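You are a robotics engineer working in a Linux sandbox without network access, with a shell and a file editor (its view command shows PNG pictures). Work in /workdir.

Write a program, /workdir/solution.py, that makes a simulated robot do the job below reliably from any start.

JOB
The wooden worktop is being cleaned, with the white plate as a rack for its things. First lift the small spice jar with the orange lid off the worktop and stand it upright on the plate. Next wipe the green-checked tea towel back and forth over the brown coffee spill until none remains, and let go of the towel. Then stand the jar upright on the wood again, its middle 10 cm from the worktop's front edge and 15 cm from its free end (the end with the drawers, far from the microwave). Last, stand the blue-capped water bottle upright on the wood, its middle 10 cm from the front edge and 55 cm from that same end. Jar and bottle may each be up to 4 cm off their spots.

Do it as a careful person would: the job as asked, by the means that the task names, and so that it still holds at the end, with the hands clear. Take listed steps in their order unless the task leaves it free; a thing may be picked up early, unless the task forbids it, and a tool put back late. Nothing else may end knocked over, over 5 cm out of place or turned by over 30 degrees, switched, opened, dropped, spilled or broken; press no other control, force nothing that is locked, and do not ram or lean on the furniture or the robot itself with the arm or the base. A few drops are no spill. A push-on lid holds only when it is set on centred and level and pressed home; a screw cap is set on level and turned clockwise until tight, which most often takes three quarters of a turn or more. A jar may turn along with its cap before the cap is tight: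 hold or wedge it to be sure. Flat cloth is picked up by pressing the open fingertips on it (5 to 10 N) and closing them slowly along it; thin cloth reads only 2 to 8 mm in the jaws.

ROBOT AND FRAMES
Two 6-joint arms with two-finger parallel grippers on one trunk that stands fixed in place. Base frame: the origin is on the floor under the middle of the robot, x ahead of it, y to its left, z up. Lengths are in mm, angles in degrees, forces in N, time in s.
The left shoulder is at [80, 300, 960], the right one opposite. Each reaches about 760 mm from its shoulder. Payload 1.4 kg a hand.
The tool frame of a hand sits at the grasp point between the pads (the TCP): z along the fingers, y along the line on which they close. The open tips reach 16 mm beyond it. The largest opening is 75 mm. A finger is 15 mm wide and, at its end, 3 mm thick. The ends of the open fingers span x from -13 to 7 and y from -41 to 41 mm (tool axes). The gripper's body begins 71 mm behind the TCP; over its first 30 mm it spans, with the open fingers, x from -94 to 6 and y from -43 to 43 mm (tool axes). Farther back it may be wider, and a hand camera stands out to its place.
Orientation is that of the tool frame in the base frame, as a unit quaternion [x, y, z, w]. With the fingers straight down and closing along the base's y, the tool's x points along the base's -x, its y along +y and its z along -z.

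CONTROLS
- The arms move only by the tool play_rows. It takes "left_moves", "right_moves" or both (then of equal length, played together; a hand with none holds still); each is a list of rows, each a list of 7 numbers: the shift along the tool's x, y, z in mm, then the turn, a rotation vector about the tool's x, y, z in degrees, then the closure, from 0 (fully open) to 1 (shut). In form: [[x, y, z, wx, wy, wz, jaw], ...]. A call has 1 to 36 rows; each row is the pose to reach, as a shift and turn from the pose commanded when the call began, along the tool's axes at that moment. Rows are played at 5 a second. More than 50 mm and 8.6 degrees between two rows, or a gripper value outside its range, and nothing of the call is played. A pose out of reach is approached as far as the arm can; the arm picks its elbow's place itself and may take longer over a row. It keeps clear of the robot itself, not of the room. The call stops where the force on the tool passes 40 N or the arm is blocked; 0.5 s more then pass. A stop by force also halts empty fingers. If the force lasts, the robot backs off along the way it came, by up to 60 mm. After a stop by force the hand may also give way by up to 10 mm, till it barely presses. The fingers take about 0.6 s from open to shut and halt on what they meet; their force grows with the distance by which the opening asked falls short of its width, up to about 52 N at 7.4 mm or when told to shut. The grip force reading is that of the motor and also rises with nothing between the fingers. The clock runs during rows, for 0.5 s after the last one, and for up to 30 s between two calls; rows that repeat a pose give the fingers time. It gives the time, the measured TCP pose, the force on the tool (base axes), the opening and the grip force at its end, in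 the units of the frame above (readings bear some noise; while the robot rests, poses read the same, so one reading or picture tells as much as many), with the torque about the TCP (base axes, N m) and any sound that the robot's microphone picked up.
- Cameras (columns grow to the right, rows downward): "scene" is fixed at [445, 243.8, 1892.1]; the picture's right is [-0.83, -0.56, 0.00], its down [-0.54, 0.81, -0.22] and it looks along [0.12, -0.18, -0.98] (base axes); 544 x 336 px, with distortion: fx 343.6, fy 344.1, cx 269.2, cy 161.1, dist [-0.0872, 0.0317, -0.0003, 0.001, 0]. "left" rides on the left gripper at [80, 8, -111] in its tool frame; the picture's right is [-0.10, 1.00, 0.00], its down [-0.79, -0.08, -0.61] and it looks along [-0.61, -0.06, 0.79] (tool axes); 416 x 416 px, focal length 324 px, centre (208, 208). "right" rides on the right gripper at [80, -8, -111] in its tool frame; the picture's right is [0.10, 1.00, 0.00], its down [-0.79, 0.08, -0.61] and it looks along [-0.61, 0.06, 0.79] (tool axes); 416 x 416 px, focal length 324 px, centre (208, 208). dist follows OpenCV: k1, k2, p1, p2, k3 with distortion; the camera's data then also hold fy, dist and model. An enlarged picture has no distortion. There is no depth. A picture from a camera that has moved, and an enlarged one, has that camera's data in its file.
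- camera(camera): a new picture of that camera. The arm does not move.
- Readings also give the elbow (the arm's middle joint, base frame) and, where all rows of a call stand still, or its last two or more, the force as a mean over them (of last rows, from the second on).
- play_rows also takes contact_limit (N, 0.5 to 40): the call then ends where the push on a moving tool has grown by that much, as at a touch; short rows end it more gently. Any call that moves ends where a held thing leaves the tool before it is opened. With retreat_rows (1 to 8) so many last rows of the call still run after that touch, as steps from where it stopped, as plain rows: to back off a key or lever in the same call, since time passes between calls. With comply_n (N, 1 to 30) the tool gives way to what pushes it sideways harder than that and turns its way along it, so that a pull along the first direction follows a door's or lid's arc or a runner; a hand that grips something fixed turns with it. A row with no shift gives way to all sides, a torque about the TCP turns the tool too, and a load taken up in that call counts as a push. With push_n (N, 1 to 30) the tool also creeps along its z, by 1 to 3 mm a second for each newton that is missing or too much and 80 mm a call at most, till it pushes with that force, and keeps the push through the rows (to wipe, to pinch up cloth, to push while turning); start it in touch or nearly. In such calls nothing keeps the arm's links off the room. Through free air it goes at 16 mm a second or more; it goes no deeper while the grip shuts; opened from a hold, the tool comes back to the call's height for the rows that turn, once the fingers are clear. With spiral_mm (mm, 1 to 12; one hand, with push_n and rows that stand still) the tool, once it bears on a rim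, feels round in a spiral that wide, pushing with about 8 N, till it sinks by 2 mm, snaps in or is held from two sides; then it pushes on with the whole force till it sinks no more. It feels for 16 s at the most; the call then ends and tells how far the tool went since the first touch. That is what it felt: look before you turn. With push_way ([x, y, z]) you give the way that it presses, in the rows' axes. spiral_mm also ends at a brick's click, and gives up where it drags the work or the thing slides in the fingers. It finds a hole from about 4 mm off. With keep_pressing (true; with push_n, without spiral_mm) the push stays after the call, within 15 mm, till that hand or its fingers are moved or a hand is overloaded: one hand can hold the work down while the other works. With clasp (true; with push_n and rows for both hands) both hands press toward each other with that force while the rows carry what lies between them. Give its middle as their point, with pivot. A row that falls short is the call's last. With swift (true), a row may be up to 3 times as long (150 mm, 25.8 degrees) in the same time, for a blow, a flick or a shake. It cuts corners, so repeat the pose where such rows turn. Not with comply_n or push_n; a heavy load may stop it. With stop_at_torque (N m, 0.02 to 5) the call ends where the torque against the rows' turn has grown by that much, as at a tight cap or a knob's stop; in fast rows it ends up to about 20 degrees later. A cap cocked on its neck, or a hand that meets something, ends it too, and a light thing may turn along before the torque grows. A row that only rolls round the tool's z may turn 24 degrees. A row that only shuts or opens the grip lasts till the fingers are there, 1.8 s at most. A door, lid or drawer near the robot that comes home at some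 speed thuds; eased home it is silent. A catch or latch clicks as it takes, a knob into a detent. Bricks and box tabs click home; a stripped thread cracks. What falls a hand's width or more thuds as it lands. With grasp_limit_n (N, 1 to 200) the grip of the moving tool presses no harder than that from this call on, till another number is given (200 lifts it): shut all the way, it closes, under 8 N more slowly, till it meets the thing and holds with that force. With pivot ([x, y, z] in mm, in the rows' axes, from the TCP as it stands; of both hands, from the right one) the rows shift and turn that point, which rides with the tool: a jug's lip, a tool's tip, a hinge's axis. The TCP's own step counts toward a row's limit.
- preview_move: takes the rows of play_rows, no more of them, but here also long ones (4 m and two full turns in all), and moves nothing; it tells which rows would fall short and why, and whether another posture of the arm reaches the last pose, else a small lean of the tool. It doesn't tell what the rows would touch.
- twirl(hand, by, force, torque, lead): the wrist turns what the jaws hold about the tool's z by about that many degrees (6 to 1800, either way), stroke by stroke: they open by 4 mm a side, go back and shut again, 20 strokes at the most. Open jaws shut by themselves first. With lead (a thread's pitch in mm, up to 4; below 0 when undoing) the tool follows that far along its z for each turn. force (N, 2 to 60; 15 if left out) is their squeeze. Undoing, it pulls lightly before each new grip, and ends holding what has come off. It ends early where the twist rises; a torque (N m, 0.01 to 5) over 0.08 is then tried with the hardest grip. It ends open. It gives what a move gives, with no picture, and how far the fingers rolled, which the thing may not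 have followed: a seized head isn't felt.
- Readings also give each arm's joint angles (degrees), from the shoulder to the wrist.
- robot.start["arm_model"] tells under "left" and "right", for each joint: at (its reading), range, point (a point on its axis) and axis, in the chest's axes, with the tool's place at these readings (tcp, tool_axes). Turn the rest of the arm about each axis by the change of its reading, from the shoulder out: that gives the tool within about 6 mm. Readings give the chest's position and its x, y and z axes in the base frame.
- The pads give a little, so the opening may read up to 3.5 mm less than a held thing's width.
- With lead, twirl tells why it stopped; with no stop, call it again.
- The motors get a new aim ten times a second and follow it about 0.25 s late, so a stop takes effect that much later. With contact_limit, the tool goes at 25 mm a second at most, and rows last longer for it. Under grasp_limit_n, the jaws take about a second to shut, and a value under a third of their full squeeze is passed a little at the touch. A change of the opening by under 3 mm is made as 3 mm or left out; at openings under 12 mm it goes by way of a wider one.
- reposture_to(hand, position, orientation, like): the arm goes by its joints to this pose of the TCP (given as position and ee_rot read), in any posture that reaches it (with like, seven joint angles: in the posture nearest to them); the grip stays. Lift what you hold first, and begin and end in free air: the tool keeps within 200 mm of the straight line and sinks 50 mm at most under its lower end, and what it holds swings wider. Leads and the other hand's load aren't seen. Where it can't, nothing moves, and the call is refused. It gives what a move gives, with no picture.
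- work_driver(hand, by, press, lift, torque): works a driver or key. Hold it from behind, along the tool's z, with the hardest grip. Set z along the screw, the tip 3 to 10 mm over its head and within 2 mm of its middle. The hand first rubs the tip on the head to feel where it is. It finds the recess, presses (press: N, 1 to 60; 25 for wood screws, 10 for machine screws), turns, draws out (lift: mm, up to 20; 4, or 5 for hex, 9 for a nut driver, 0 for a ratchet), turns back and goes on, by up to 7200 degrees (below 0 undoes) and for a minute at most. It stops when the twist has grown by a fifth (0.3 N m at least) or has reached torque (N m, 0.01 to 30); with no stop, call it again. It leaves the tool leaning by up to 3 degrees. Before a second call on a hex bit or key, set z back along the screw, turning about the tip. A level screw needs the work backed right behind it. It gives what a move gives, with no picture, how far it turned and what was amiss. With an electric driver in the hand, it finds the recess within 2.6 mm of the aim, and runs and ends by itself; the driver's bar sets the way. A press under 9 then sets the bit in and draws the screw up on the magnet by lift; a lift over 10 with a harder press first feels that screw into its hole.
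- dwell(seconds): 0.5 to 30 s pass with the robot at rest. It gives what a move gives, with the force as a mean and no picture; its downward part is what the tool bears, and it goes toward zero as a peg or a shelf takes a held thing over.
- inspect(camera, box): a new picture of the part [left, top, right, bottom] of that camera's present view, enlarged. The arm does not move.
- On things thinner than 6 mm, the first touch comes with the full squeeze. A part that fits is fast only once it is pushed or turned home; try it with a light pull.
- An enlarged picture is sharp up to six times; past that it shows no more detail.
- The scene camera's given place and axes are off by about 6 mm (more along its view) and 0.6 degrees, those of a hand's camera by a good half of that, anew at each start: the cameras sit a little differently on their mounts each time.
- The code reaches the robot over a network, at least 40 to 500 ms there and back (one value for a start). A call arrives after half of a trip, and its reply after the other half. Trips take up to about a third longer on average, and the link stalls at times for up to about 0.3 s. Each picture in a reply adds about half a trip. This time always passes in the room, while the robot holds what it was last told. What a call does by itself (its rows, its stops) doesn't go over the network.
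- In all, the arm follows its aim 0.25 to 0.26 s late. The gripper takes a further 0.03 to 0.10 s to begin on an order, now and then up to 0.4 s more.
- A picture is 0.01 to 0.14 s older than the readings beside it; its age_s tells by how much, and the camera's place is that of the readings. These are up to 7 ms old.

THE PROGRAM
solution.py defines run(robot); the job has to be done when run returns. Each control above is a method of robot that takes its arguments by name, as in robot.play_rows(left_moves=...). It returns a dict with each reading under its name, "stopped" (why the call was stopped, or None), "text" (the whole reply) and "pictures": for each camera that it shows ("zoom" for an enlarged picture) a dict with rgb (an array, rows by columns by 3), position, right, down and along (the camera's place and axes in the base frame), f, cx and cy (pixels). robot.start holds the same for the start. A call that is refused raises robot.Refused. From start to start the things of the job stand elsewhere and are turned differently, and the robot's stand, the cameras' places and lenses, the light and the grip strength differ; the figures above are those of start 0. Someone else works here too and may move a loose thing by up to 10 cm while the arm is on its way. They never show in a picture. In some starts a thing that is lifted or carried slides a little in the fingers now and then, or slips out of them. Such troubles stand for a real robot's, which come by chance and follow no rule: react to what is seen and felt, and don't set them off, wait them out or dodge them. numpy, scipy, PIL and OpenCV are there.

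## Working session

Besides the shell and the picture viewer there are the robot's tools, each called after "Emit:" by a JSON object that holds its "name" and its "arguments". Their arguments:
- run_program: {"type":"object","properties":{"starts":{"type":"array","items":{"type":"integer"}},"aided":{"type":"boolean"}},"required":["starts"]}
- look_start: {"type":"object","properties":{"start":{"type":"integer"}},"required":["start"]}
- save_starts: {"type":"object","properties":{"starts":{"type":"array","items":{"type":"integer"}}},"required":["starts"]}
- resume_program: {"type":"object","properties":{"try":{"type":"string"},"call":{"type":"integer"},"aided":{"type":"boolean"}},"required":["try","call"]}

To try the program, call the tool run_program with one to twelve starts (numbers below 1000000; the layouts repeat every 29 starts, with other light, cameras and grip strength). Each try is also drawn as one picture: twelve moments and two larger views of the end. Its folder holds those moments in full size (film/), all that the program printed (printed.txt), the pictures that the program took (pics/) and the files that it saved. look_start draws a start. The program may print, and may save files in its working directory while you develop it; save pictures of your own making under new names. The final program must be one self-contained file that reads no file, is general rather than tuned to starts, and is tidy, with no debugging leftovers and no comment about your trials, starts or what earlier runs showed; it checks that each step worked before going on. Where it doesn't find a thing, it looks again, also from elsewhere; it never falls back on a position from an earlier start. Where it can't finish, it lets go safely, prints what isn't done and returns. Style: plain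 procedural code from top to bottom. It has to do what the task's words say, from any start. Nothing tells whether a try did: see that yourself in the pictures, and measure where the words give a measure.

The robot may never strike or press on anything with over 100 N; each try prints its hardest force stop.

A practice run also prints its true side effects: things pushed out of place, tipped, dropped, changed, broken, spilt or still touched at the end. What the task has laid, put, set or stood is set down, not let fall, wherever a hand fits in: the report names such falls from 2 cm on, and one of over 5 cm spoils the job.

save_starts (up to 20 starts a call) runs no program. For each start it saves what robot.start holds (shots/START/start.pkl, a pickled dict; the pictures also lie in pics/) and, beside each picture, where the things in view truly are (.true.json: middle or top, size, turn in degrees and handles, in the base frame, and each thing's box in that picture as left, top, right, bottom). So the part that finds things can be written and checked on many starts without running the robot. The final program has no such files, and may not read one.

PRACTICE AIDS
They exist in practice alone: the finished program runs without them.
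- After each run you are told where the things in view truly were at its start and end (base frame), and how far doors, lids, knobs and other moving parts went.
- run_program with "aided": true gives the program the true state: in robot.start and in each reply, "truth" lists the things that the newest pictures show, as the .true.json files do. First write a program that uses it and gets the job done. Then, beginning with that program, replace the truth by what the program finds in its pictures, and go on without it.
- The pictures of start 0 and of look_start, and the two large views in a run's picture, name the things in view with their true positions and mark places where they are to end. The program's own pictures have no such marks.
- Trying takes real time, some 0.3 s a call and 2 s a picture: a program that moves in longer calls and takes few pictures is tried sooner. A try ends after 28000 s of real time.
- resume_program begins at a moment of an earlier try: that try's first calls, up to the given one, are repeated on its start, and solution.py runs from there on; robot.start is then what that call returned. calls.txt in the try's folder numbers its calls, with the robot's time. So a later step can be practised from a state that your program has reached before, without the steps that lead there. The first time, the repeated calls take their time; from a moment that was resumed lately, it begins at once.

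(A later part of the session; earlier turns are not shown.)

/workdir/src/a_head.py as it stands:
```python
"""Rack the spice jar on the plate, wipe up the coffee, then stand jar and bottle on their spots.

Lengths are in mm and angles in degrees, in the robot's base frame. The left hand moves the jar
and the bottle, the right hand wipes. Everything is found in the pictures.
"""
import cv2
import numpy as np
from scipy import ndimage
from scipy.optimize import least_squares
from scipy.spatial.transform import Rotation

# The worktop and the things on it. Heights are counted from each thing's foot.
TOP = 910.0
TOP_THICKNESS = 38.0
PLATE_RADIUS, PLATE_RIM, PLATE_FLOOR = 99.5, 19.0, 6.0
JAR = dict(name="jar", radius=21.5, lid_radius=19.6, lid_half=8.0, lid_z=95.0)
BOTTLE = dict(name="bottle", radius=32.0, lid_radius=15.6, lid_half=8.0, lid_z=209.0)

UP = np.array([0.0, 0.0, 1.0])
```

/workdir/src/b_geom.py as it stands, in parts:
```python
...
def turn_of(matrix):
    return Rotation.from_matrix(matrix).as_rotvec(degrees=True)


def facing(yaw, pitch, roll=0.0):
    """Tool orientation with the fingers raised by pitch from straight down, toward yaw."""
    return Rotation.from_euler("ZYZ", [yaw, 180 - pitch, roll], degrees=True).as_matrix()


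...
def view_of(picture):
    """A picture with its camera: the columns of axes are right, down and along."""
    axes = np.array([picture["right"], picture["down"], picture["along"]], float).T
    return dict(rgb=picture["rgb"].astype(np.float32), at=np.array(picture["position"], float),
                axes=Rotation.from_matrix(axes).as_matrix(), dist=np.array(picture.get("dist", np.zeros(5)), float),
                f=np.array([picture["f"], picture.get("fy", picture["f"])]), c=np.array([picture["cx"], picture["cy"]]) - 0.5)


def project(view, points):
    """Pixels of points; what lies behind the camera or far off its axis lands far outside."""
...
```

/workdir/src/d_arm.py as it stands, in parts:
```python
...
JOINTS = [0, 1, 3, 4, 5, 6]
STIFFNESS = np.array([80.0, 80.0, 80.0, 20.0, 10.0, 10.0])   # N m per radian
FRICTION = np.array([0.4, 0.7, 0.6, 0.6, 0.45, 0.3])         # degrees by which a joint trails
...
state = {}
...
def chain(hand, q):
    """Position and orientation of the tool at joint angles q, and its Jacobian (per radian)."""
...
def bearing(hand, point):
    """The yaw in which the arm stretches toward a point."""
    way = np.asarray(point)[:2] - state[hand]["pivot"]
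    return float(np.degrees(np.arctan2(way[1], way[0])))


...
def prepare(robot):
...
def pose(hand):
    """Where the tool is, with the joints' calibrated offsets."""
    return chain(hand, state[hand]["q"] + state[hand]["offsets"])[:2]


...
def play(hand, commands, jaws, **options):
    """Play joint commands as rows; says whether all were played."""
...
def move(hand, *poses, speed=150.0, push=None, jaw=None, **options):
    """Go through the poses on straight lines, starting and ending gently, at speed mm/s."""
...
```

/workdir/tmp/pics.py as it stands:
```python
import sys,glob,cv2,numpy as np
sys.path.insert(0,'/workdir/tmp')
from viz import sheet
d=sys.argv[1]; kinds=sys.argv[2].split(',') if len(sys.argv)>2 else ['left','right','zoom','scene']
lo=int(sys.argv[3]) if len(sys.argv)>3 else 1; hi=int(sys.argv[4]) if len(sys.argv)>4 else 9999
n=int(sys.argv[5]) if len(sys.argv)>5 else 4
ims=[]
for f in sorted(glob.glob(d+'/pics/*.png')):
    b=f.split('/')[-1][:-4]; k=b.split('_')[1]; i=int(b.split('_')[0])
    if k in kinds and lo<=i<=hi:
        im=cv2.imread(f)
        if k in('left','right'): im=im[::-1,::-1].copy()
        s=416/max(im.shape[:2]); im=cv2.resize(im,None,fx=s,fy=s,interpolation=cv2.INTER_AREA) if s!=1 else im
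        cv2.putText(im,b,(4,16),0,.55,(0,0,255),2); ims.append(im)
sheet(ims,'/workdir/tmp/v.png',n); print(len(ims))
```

```bash
cd /workdir; head -16 runs/008_start3/printed.txt | cut -c1-110; python3 - <<'E'
import pickle,numpy as np
D=pickle.load(open('runs/008_start3/data.pkl','rb'))
L=np.radians([d[0] for d in D]); T=np.array([-(d[1][:3].T@d[2]/1000+d[1][3:].T@d[3]) for d in D])
for j in range(6): print(j,np.polyfit(L[:,j],T[:,j],1).round(2),np.corrcoef(L[:,j],T[:,j])[0,1].round(2))
E
```

```text
move 6.3 err [-0.3  1.7  0.3] [ 0.1 -0.1  0.4] lead [-0.3  0.7 -0.6 -0.5  0.1  0.3] F [-5.3, -2.5, -1.3] 
   settled 6.3 err [-0.3  1.7  0.3] [ 0.1 -0.1  0.4] lead [-0.3  0.7 -0.6 -0.5  0.1  0.3] F [-5.3, -2.5, -1.3]
move 8.4 err [ 0.7 -1.8 -1.2] [-0.3  0.3  0.1] lead [ 0.2  0.5 -0.3  0.2  0.1 -0. ] F [0.8, 0.7, -0.6] 
   settled 8.4 err [ 0.7 -1.8 -1.2] [-0.3  0.3  0.1] lead [ 0.2  0.5 -0.3  0.2  0.1 -0. ] F [0.8, 0.7, -0.6] 
move 9.8 err [0.2 0.4 1. ] [-0.1 -0.   0.4] lead [-0.3 -0.8  0.5  0.3 -0.1 -0. ] F [9.5, 3.6, 2.1] 
   settled 9.8 err [0.2 0.4 1. ] [-0.1 -0.   0.4] lead [-0.3 -0.8  0.5  0.3 -0.1 -0. ] F [9.5, 3.6, 2.1] 
move 11.8 err [-0.2  1.8 -0.4] [-0.1 -0.3  0.3] lead [-0.2 -0.7  0.2  0.1  0.1 -0. ] F [3.7, 0.4, 0.3] 
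   settled 11.8 err [-0.2  1.8 -0.4] [-0.1 -0.3  0.3] lead [-0.2 -0.7  0.2  0.1  0.1 -0. ] F [3.7, 0.4, 0.3] 
move 13.6 err [ 1.8 -1.2  0.3] [-0.  -0.4 -0.1] lead [ 0.2  0.5 -0.7  0.4  0.1  0.1] F [-6.7, -1.0, -3.2] 
   settled 13.6 err [ 1.8 -1.2  0.3] [-0.  -0.4 -0.1] lead [ 0.2  0.5 -0.7  0.4  0.1  0.1] F [-6.7, -1.0, -3.2
move 15.1 err [ 2.3 -1.7  1.3] [-0.2 -0.4 -0.3] lead [ 0.3  0.3 -0.3  0.4  0.3 -0. ] F [-4.4, -0.7, -1.7] 
   settled 18.8 err [ 0.9 -1.2  3. ] [-0.1 -0.6 -0.3] lead [-0.4 -0.7 -0.6 -0.1 -0.2  0.2] F [-3.9, -0.7, -3.6
move 20.2 err [ 1.7 -0.3  4.6] [-0.  -1.  -0.3] lead [-0.3 -0.6 -0.6  1.1 -0.1  0.2] F [3.0, -0.4, -1.2] 
   settled 23.8 err [ 0.4  1.2 -3.3] [-0.1  0.2  0.3] lead [-0.3  0.4  0.3 -0.3  0.2  0.2] F [-0.2, -0.5, 0.8]
move 25.2 err [ 0.2  1.9 -3.5] [-0.   0.2  0.7] lead [-0.4  0.4 -0.8  0.6 -0.2  0.1] F [-4.8, -1.7, -2.0] 
   settled 25.2 err [ 0.2  1.9 -3.5] [-0.   0.2  0.7] lead [-0.4  0.4 -0.8  0.6 -0.2  0.1] F [-4.8, -1.7, -2.0
0 [7.918e+01 6.000e-02] 1.0
1 [81.47 -0.29] 0.99
2 [77.65 -0.15] 0.93
3 [12.53 -0.28] 0.82
4 [ 9.83 -0.  ] 0.99
5 [10.24 -0.02] 0.94
```

```bash
cd /workdir; sed -i 's/80.0, 20.0, 10.0, 10.0/80.0, 10.0, 10.0, 10.0/' src/d_arm.py; cat > tmp/exp2.py <<'E'
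import pickle
np.set_printoptions(precision=1,suppress=True,linewidth=170)
def rep(h,tag):
    a=state[h]; g,G,_=chain(h,a['aim']); p,R=pose(h)
    print(tag,state['reply']['time'],'err',p-g,turn_of(R@G.T),'F',state['reply'][h+'_force'],a['width'],state['reply']['stopped'] or '')
def zoom(robot,X,half=60):
    u,v=project(view_of(robot.start['pictures']['scene']),np.array(X,float))
    robot.inspect(camera='scene',box=[int(max(0,u-half*1.5)),int(max(0,v-half)),int(min(544,u+half*1.5)),int(min(336,v+half))])
def run(robot):
    prepare(robot); h='right'
    def P(x,y,z=927,pitch=42): p=np.array([x,y,z],float); return p,facing(bearing(h,p),pitch)
    move(h,(np.array([330,-300,885.]),facing(0,0)),(np.array([320,-300,1000.]),facing(0,20)),P(630,-235,975))
    zoom(robot,[640,-150,910])
    move(h,P(630,-235),speed=50); rep(h,'down')
    move(h,P(630,-235),push=[0,0,-7]); rep(h,'press')
    play(h,[state[h]['command']]*14,np.r_[np.linspace(0.08,1,12),1,1]); rep(h,'pinch')
    robot.camera(camera=h)
    for x in(630,600,660,615,645,675,590,630,660,600):
        move(h,P(x,-200),P(x,-55),speed=120); rep(h,'out')
        if x==660: robot.camera(camera=h)
        move(h,P(x,-200),P(630,-270),speed=120); rep(h,'back')
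        zoom(robot,[640,-150,910])
E
cat src/a_head.py src/b_geom.py src/c_see.py src/d_arm.py tmp/exp2.py > solution.py; python3 - <<'E'
import pickle,numpy as np
from scipy.spatial.transform import Rotation as Rot
np.set_printoptions(precision=4,suppress=True)
for h in('left','right'):
  M=[]
  for s in(0,2,11,12):
    L=pickle.load(open(f'runs/007_start{s}/log.pkl','rb'))
    for tag,r in L[1:]:
        if h+'_position' in r: last=r
        if h in r.get('pictures',{}):
            c=r['pictures'][h]; R=Rot.from_quat(last[h+'_ee_rot']).as_matrix()
            M.append(np.r_[R.T@(c['position']-last[h+'_position']),R.T@c['right'],R.T@c['down'],R.T@c['along']])
  print(np.median(M,0),np.std(M,0)[:3])
E
```

```text
[  79.959     7.8776 -111.4212   -0.0971    0.9953   -0.       -0.7871
   -0.0766   -0.6121   -0.6091   -0.0595    0.7908] [0.2453 0.237  0.1958]
[  79.7723   -7.1553 -109.6702    0.0978    0.9952    0.       -0.7872
    0.0775   -0.612    -0.609     0.06      0.7909] [0.398  0.8453 0.3619]
```

Emit:
{"name": "run_program", "arguments": {"starts": [1], "aided": true}}

```text
start 1: the program ran to its end; ended at 101 s after 38 calls; force stops 0; side effects: towel is still touched; picture: runs/009_start1/film.png
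truly, at the start (base frame, mm): spice jar middle [597.0, 257.0, 960.0], turned 115.0 degrees; side plate middle [687.0, 110.0, 920.0], turned 0.0 degrees; tea towel middle [710.0, -284.0, 913.0], its own corners [[569.0, -386.0, 911.0], [575.0, -384.0, 913.0], [575.0, -384.0, 915.0], [571.0, -377.0, 917.0]], 26% lying open; counter worktop top [838.0, -370.0, 910.0], turned -90.0 degrees; water bottle middle [712.0, 90.0, 1023.0], turned 0.0 degrees; lid middle [597.0, 257.0, 1004.0], turned 115.0 degrees; top counter drawer middle [774.0, 128.0, 778.0], slid to 0.0 (shut 0.0, open 475.0); left counter cupboard door middle [577.0, -454.0, 510.0], turned to 0.0 degrees (shut 0.0, open 94.0); lid middle [712.0, 90.0, 1126.0], turned 0.0 degrees
truly, at the end (base frame, mm): spice jar middle [597.0, 257.0, 960.0], turned 115.0 degrees; side plate middle [687.0, 110.0, 920.0], turned 0.0 degrees; tea towel middle [707.0, -236.0, 915.0], its own corners [[643.0, -389.0, 911.0], [647.0, -384.0, 913.0], [642.0, -388.0, 915.0], [632.0, -381.0, 917.0]], 23% lying open; counter worktop top [838.0, -370.0, 910.0], turned -90.0 degrees; water bottle middle [712.0, 90.0, 1023.0], turned 0.0 degrees; lid middle [597.0, 257.0, 1004.0], turned 115.0 degrees; lid middle [712.0, 90.0, 1126.0], turned 0.0 degrees; top counter drawer middle [774.0, 128.0, 778.0], slid to 0.0 (shut 0.0, open 475.0)
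truly, parts that move: top counter drawer slides from 0 (shut) to 475 (open) mm: 0 at the start, 0 to 0 on the way, 0 at the end; left counter cupboard door turns from 0 (shut) to 94 (open) degrees: 0 at the start, 0 to 0 on the way, 0 at the end; second counter drawer slides from 0 (shut) to 475 (open) mm: 0 at the start, 0 to 0 on the way, 0 at the end
down 7.9 err [7.3 2.8 7.9] [ 0.3 -2.2  0.3] F [4.5, -0.2, 3.4] 74.9 
press 10.9 err [5.3 2.8 3.6] [ 0.5 -1.7 -0.2] F [-0.3, -0.1, 7.5] 74.9 
pinch 22.0 err [4.1 6.6 3.1] [ 0.6 -1.3  0.6] F [-4.7, 0.7, 6.6] 3.9 
out 25.9 err [  7.1 -26.2   2.8] [-3.4 -0.7 -3.6] F [-10.1, -9.4, 5.5] 3.9 
back 29.1 err [ 3.5 24.1  3.7] [ 3.  -1.6  3.1] F [-0.6, 4.4, 7.4] 3.9 
out 33.4 err [  6.8 -26.8   3.5] [-3.8 -0.8 -3.8] F [3.6, -3.2, 8.4] 3.9 
back 37.1 err [-2.9 24.   3.7] [3.2 0.4 3.3] F [1.8, 3.4, 10.2] 3.9 
out 41.5 err [ 55.5 -41.4  89.7] [ -3.  -16.6  -6.3] F [-3.6, -9.2, 19.6] 3.9 
back 45.8 err [ 7.1 20.6  4.6] [ 2.7 -2.2  2.8] F [9.2, 4.2, 6.7] 3.9 
out 50.1 err [  7.4 -27.5   3.2] [-3.7 -0.8 -3.8] F [8.2, -1.3, 11.5] 3.9 
back 53.5 err [-0.4 23.3  3.3] [ 3.1 -0.1  3.1] F [-6.4, 4.4, 6.6] 3.9 
out 57.7 err [  9.5 -30.    7.9] [-3.7 -1.7 -4. ] F [-3.3, -5.8, 8.4] 3.9 
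back 61.2 err [ 4.4 22.6  4.2] [ 2.7 -1.8  3.1] F [5.6, 4.7, 7.3] 3.9 
out 65.4 err [ 15.8 -31.6  11.9] [-3.1 -3.  -4.4] F [-1.5, -6.3, 8.4] 3.9 
back 68.9 err [ 8.9 19.2  4.9] [ 2.3 -2.1  2.5] F [9.6, 3.6, 7.4] 3.9 
out 73.1 err [  6.7 -28.7   3. ] [-3.9 -0.7 -3.9] F [-1.8, -4.2, 8.3] 3.9 
back 76.7 err [-5.1 23.3  3.1] [2.8 0.6 3.1] F [-5.9, 3.6, 6.4] 3.9 
out 80.7 err [  7.6 -28.    2.4] [-3.6 -0.8 -3.7] F [-8.5, -8.7, 6.0] 3.9 
back 84.0 err [ 2.  22.6  3.4] [ 2.8 -1.1  3. ] F [1.3, 4.9, 7.0] 3.9 
out 88.5 err [ 55.3 -41.4  89. ] [ -3.  -16.5  -6.4] F [-2.6, -8.3, 20.2] 3.9 
back 92.7 err [ 6.4 20.   4.2] [ 2.3 -2.2  2.6] F [5.6, 4.1, 7.1] 3.9 
out 96.9 err [  8.  -26.6   3.3] [-3.8 -0.7 -3.5] F [-6.2, -6.6, 7.3] 3.9 
back 100.4 err [-2.9 23.5  2.6] [2.8 0.6 3.1] F [-7.6, 3.6, 7.2] 3.9
```

```bash
cd /workdir; python3 tmp/pics.py runs/009_start1
```

```text
14
```

View /workdir/tmp/v.png

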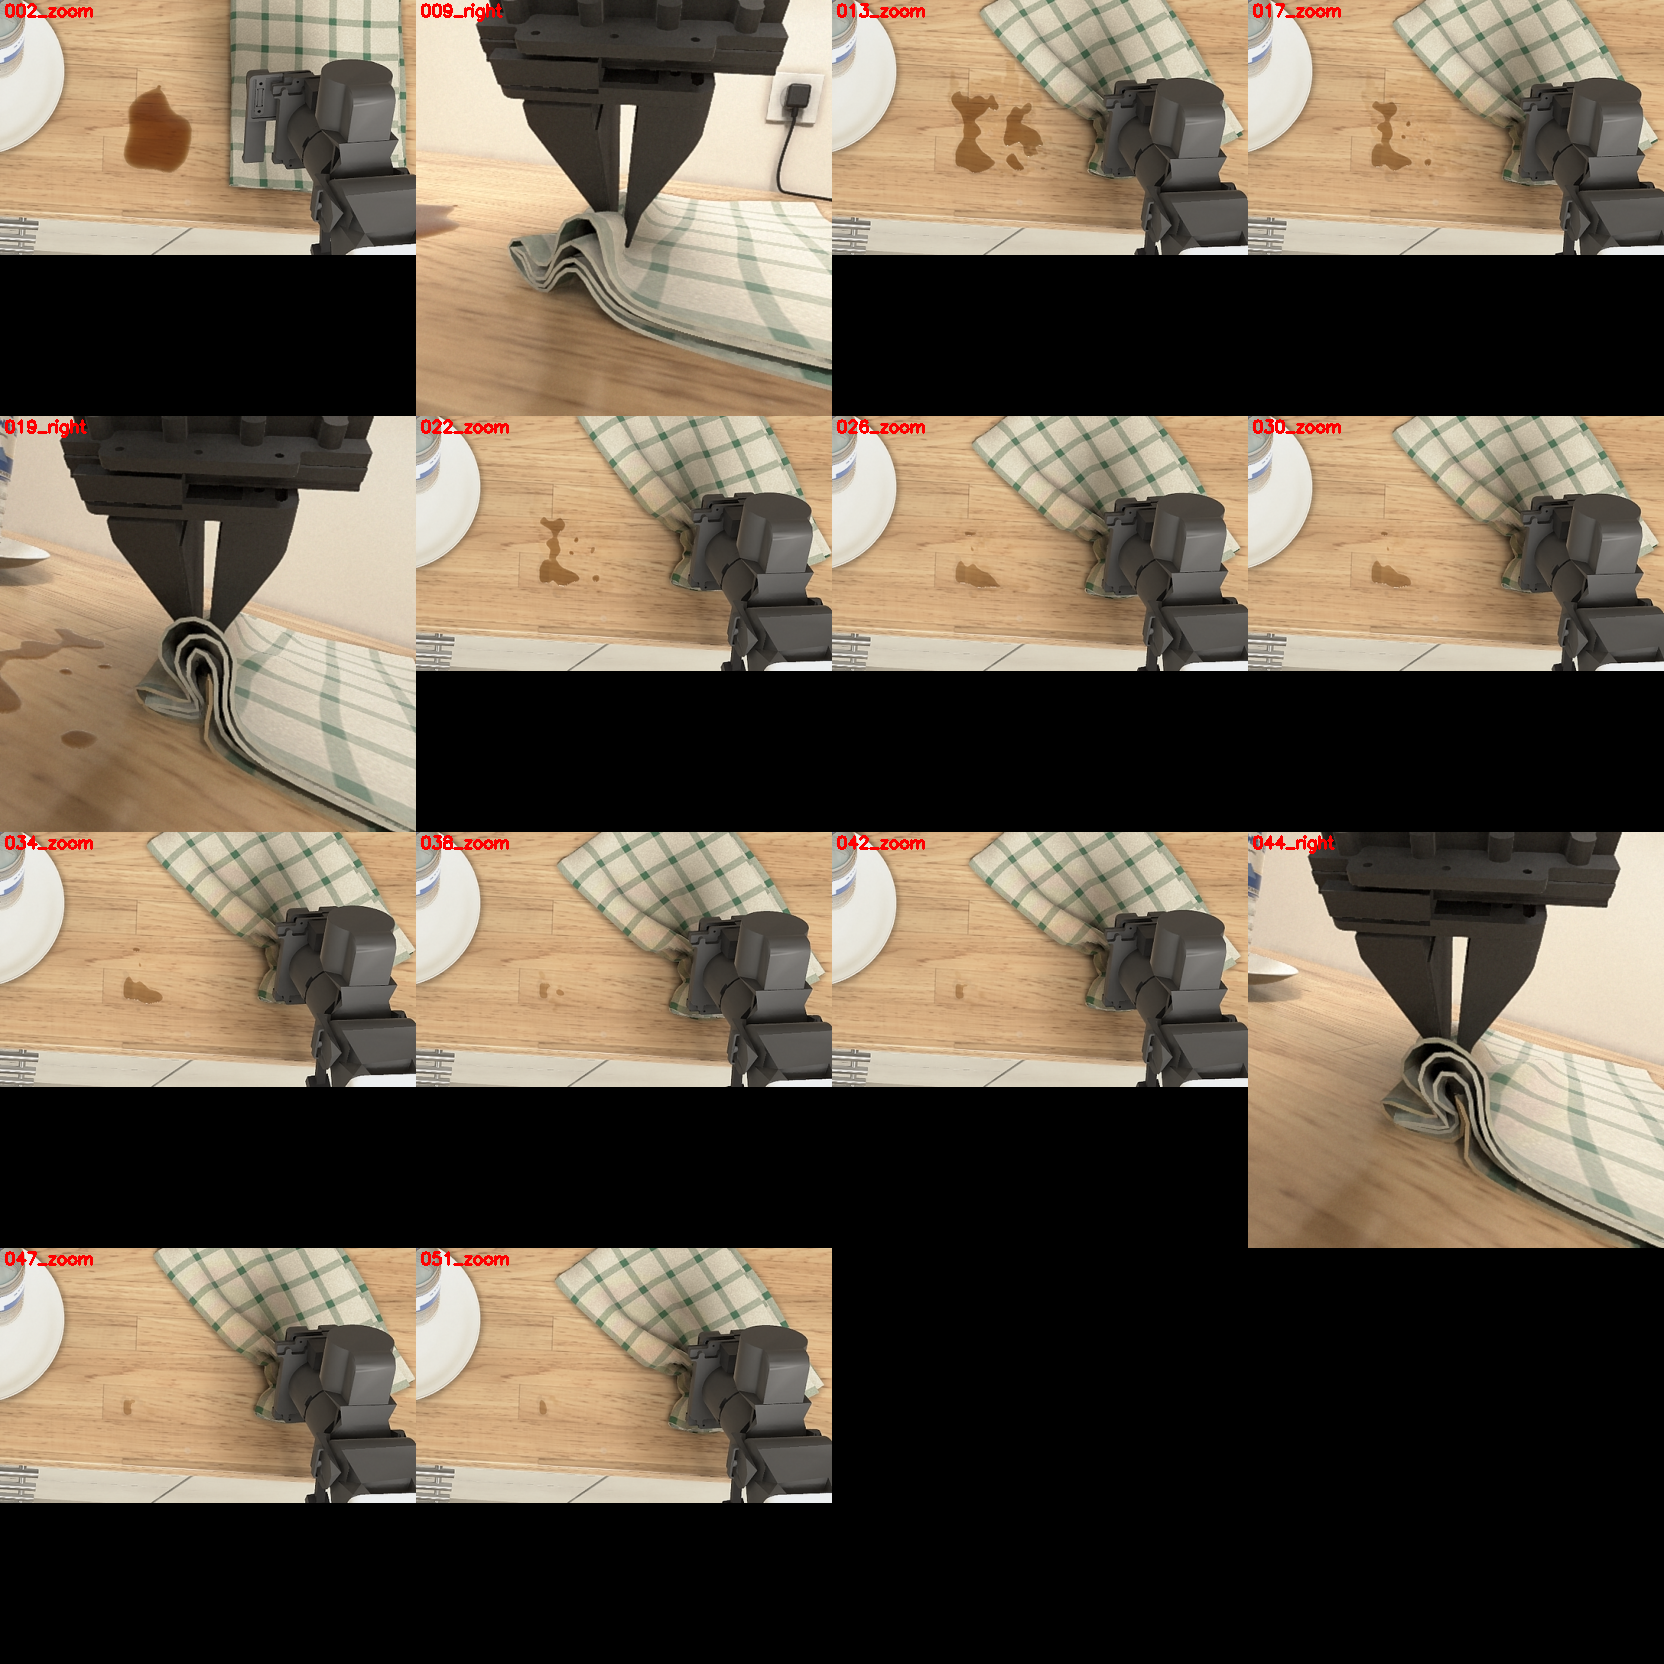

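```bash
cd /workdir && ls && cat src/a_head.py src/b_geom.py src/c_see.py
```

```text
pics
runs
shots
solution.py
src
start0
tmp
"""Rack the spice jar on the plate, wipe up the coffee, then stand jar and bottle on their spots.

Lengths are in mm and angles in degrees, in the robot's base frame. The left hand moves the jar
and the bottle, the right hand wipes. Everything is found in the pictures.
"""
import cv2
import numpy as np
from scipy import ndimage
from scipy.optimize import least_squares
from scipy.spatial.transform import Rotation

# The worktop and the things on it. Heights are counted from each thing's foot.
TOP = 910.0
TOP_THICKNESS = 38.0
PLATE_RADIUS, PLATE_RIM, PLATE_FLOOR = 99.5, 19.0, 6.0
JAR = dict(name="jar", radius=21.5, lid_radius=19.6, lid_half=8.0, lid_z=95.0)
BOTTLE = dict(name="bottle", radius=32.0, lid_radius=15.6, lid_half=8.0, lid_z=209.0)

UP = np.array([0.0, 0.0, 1.0])


# ---------------------------------------------------------------- geometry

def unit(v):
    return np.asarray(v, float) / np.linalg.norm(v)


def at(xy, z):
    return np.array([xy[0], xy[1], z], float)


def turn(degrees):
    """Rotation matrix of a rotation vector."""
    return Rotation.from_rotvec(degrees, degrees=True).as_matrix()


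def turn_of(matrix):
    return Rotation.from_matrix(matrix).as_rotvec(degrees=True)


def facing(yaw, pitch, roll=0.0):
    """Tool orientation with the fingers raised by pitch from straight down, toward yaw."""
    return Rotation.from_euler("ZYZ", [yaw, 180 - pitch, roll], degrees=True).as_matrix()


def heading(yaw):
    return np.array([np.cos(np.radians(yaw)), np.sin(np.radians(yaw)), 0.0])


def ring(centre, radius, axis=UP, count=72):
    first = unit(np.cross(axis, [0.3, 0.9, 0.1]))
    angle = np.linspace(0, 2 * np.pi, count, endpoint=False)[:, None]
    return centre + radius * (np.cos(angle) * first + np.sin(angle) * np.cross(axis, first))


def view_of(picture):
    """A picture with its camera: the columns of axes are right, down and along."""
    axes = np.array([picture["right"], picture["down"], picture["along"]], float).T
    return dict(rgb=picture["rgb"].astype(np.float32), at=np.array(picture["position"], float),
                axes=Rotation.from_matrix(axes).as_matrix(), dist=np.array(picture.get("dist", np.zeros(5)), float),
                f=np.array([picture["f"], picture.get("fy", picture["f"])]), c=np.array([picture["cx"], picture["cy"]]) - 0.5)


def project(view, points):
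    """Pixels of points; what lies behind the camera or far off its axis lands far outside."""
    local = (np.asarray(points, float) - view["at"]) @ view["axes"]
    depth = np.maximum(local[..., 2], 1e-3)
    x, y = np.clip(local[..., 0] / depth, -50, 50), np.clip(local[..., 1] / depth, -50, 50)
    k1, k2, p1, p2, k3 = view["dist"]
    r2 = np.minimum(x * x + y * y, 1.5)
    gain = 1 + r2 * (k1 + r2 * (k2 + r2 * k3))
    bent = np.stack([x * gain + 2 * p1 * x * y + p2 * (r2 + 2 * x * x), y * gain + 2 * p2 * x * y + p1 * (r2 + 2 * y * y)], -1)
    return bent * view["f"] + view["c"]


def rays(view, pixels):
    """Directions through pixels, scaled to a depth of one."""
    plain = ((np.asarray(pixels, float) - view["c"]) / view["f"]).reshape(-1, 1, 2)
    xy = cv2.undistortPoints(plain, np.eye(3), view["dist"]).reshape(-1, 2)
    return (np.c_[xy, np.ones(len(xy))] @ view["axes"].T).reshape(np.shape(pixels)[:-1] + (3,))


def on_level(view, pixels, z):
    ray = rays(view, pixels)
    return view["at"] + ray * (z - view["at"][2]) / np.minimum(ray[..., 2:], -1e-3)


def in_frame(view, pixels, margin=1):
    rows, columns = view["rgb"].shape[:2]
    return np.all((pixels >= margin) & (pixels <= np.array([columns, rows]) - 1 - margin), -1)


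def sample(image, pixels):
    grid = np.asarray(pixels, np.float32)
    return cv2.remap(image, grid[..., 0], grid[..., 1], cv2.INTER_LINEAR, borderMode=cv2.BORDER_REPLICATE)


# ---------------------------------------------------------------- finding things in a picture

def finger_tips(rgb):
    """Pixels of the two open fingertips in a hand camera's picture, or None."""
    bright = cv2.GaussianBlur(rgb.max(2), (0, 0), 0.8)
    body = np.median(bright[-60:, 100:-100])
    dark = cv2.morphologyEx((bright < body + 55).astype(np.uint8), cv2.MORPH_OPEN, np.ones((3, 3), np.uint8))
    labels, _ = ndimage.label(dark)
    hand = labels == np.bincount(labels[-40:][dark[-40:] > 0], minlength=1).argmax()
    tips = []
    for first, last in ((70, 208), (208, 346)):
        rows, columns = np.nonzero(hand[:, first:last])
        if not len(rows) or not 135 < rows.min() < 205:
            return None
        end = columns[rows <= rows.min() + 5]
        if np.ptp(end) > 16:
            return None
        tips.append([end.mean() + first, rows.min()])
    return np.array(tips)


def colour_score(view, thing):
    """How orange (jar) or blue (bottle) each pixel is, plain and relative to its brightness."""
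    red, green, blue = cv2.split(cv2.GaussianBlur(view["rgb"], (0, 0), 0.7))
    plain = red - (green + blue) / 2 if thing is JAR else blue - (red + green) / 2
    return plain, plain / (np.maximum(red, blue) + 12)


def edge_points(view, score, points, normals, span, step):
    """Where score drops most steeply, by at least step, along the normals through points."""
    offsets = np.arange(-span - 2, span + 2.01, 0.5)
    lines = points[:, None] + offsets[None, :, None] * normals[:, None]
    profile = sample(score, lines)
    drop = profile[:, :-8] - profile[:, 8:]
    steep = (profile[:, 2:-6] - profile[:, 6:-2]) * np.exp(-0.3 * (offsets[4:-4] / span) ** 2)
    best = np.clip(steep.argmax(1), 1, steep.shape[1] - 2)
    index = np.arange(len(points))
    before, peak, after = (steep[index, best + k] for k in (-1, 0, 1))
    shift = np.clip(0.5 * (before - after) / np.minimum(before - 2 * peak + after, -1e-6), -1, 1)
    found = points + (offsets[4:-4][best] + 0.5 * shift)[:, None] * normals
    beyond = sample(view["rgb"], (found + 3 * normals)[None])[0]
    on_robot = (beyond.max(1) < 100) & (np.ptp(beyond, axis=1) < 22)
    return found, (drop[index, best] > step) & in_frame(view, found, 3) & ~on_robot


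def lid_outline(view, thing, centre, normals, axis=UP):
    """The points of the lid's outline that have these outward normals."""
    rims = np.vstack([ring(centre + side * thing["lid_half"] * axis, thing["lid_radius"], axis) for side in (-1, 1)])
    pixels = project(view, rims)
    return pixels[(pixels @ normals.T).argmax(0)]


def fit_lid(view, thing, score, centre):
    """Fit the lid's outline near centre; gives its middle and the share of the outline that matches."""
    middle = project(view, centre)
    upward = unit(project(view, centre + 5 * UP) - middle + 1e-6)
    angle = np.arctan2(upward[1], upward[0]) + np.radians(np.linspace(-115, 115, 31))
    normals = np.c_[np.cos(angle), np.sin(angle)]
    for reach in (0.45, 0.25, 0.12):
        size = view["f"][0] * thing["lid_radius"] / np.linalg.norm(centre - view["at"])
        inside = sample(score, project(view, centre)[None, None])[0, 0]
        points, good = edge_points(view, score, lid_outline(view, thing, centre, normals), normals,
                                   max(2.0, reach * size), 0.2 * max(inside, 30))
        if good.sum() < 12:
            return centre, 0.0

        def miss(c):
            return ((lid_outline(view, thing, c, normals) - points) * normals).sum(1)[good]
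        tolerance = 0.5 + 0.02 * size
        start = centre
        centre = start + least_squares(lambda d: np.r_[miss(start + d), d / 300], np.zeros(3), loss="soft_l1",
                                       f_scale=tolerance / 2, diff_step=None, x_scale=5.0, max_nfev=15).x
    return centre, float((abs(miss(centre)) < 1.5 * tolerance).sum() / len(normals))


def lid_candidates(view, thing):
    """Middles of everything in the picture that has the colour and outline of the thing's lid."""
    plain, relative = colour_score(view, thing)
    limit = 0.25 if thing is BOTTLE else max(0.42, np.percentile(relative, 80) + 0.12)
    mask = cv2.morphologyEx(((relative > limit) & (plain > 25)).astype(np.uint8), cv2.MORPH_OPEN, np.ones((3, 3), np.uint8))
    labels, count = ndimage.label(mask)
    areas = np.bincount(labels.ravel(), minlength=count + 1)[1:]
    found = []
    for label in np.argsort(-areas)[:6] + 1:
        pixels = np.argwhere(labels == label)[:, ::-1].astype(float)
        if len(pixels) < 25:
            continue
        ray = rays(view, pixels.mean(0))
        upward = unit(project(view, view["at"] + 300 * ray + 5 * UP) - pixels.mean(0) + 1e-6)
        across = np.array([upward[1], -upward[0]])
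        along, side = pixels @ upward, pixels @ across
        head = side[along > along.max() - 0.5 * np.ptp(side)]
        size = (np.ptp(head) + 1) / 2
        steep = abs(unit(ray)[2])
        rise = size * (steep + thing["lid_half"] / thing["lid_radius"] * np.sqrt(1 - steep ** 2))
        ray = rays(view, (along.max() - rise) * upward + (head.min() + head.max()) / 2 * across)
        centre, share = fit_lid(view, thing, plain, view["at"] + ray * view["f"][0] * thing["lid_radius"] / size)
        if share > 0.6:
            found.append((centre, share))
    return found


def find_lid(view, thing, feet=(TOP, TOP + PLATE_FLOOR), slack=0.04):
    """Middle of the lid of the upright thing, as this picture alone places it, or None."""
    best, best_mark = None, 0.0
    for centre, share in lid_candidates(view, thing):
        distance = np.linalg.norm(centre - view["at"])
        off = min(abs(centre[2] - foot - thing["lid_z"]) for foot in feet) / (12 + slack * distance + 0.08 * abs(centre[2] - view["at"][2]))
        mark = share - 0.25 * off
        if off < 1 and mark > best_mark and 400 < centre[0] < 1200:
            best, best_mark = centre, mark
    return best


def top_view(view, low, high, z, step):
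    """The picture as seen from above on level z: grid of places, their colours, and which are in view."""
    x, y = np.meshgrid(np.arange(low[0], high[0], step), np.arange(low[1], high[1], step), indexing="ij")
    places = np.stack([x, y, np.full(x.shape, z)], -1)
    pixels = project(view, places)
    colours = sample(view["rgb"], pixels)
    robot = (colours.max(2) < 100) & (np.ptp(colours, axis=2) < 22)
    return places, colours, in_frame(view, pixels) & ~robot


def whiteness(rgb):
    return rgb[..., 2] - 0.55 * rgb[..., 0]


def fit_plate(view, centre):
    """Fit the plate's rim near centre; gives its middle and the share of the rim that matches."""
    score = cv2.GaussianBlur(whiteness(view["rgb"]), (0, 0), 0.7)
    for reach in (14.0, 7.0, 3.5):
        rim = project(view, ring(centre, PLATE_RADIUS))
        tangents = np.roll(rim, -1, 0) - np.roll(rim, 1, 0)
        normals = tangents[:, ::-1] * [1, -1] / np.linalg.norm(tangents, axis=1)[:, None]
        normals *= np.sign(((rim - rim.mean(0)) * normals).sum())
        scale = view["f"][0] / np.linalg.norm(centre - view["at"])
        points, good = edge_points(view, score, rim, normals, max(2.0, reach * scale), 18)
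        if good.sum() < 25:
            return centre, 0.0

        def miss(c):
            return ((project(view, ring(c, PLATE_RADIUS)) - points) * normals).sum(1)[good]
        start = centre
        centre = start + least_squares(lambda d: np.r_[miss(start + d), d / 100], np.zeros(3), loss="soft_l1",
                                       f_scale=0.5, x_scale=5.0, max_nfev=15).x
    return centre, float((abs(miss(centre)) < 1.0 + 0.8 * scale).sum() / len(rim))


def find_plate(view):
    """Middle of the plate's rim, as this picture alone places it, or None."""
    step = 5.0
    places, colours, seen = top_view(view, (380, -400), (1100, 650), TOP + PLATE_RIM, step)
    white = np.clip((colours[..., 2] / (colours[..., 0] + 1) - 0.72) / 0.12, -1, 1) * seen
    radius = step * np.hypot(*np.mgrid[-26:27, -26:27])
    inner, outer = (radius > 50) & (radius < 92), (radius > 108) & (radius < 130)
    match = cv2.filter2D(white.astype(np.float32), -1, inner / inner.sum() - outer / outer.sum(), borderType=cv2.BORDER_CONSTANT)
    if match.max() < 0.6:
        return None
    centre, share = fit_plate(view, places[np.unravel_index(match.argmax(), match.shape)])
    return centre if share > 0.45 else None
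```

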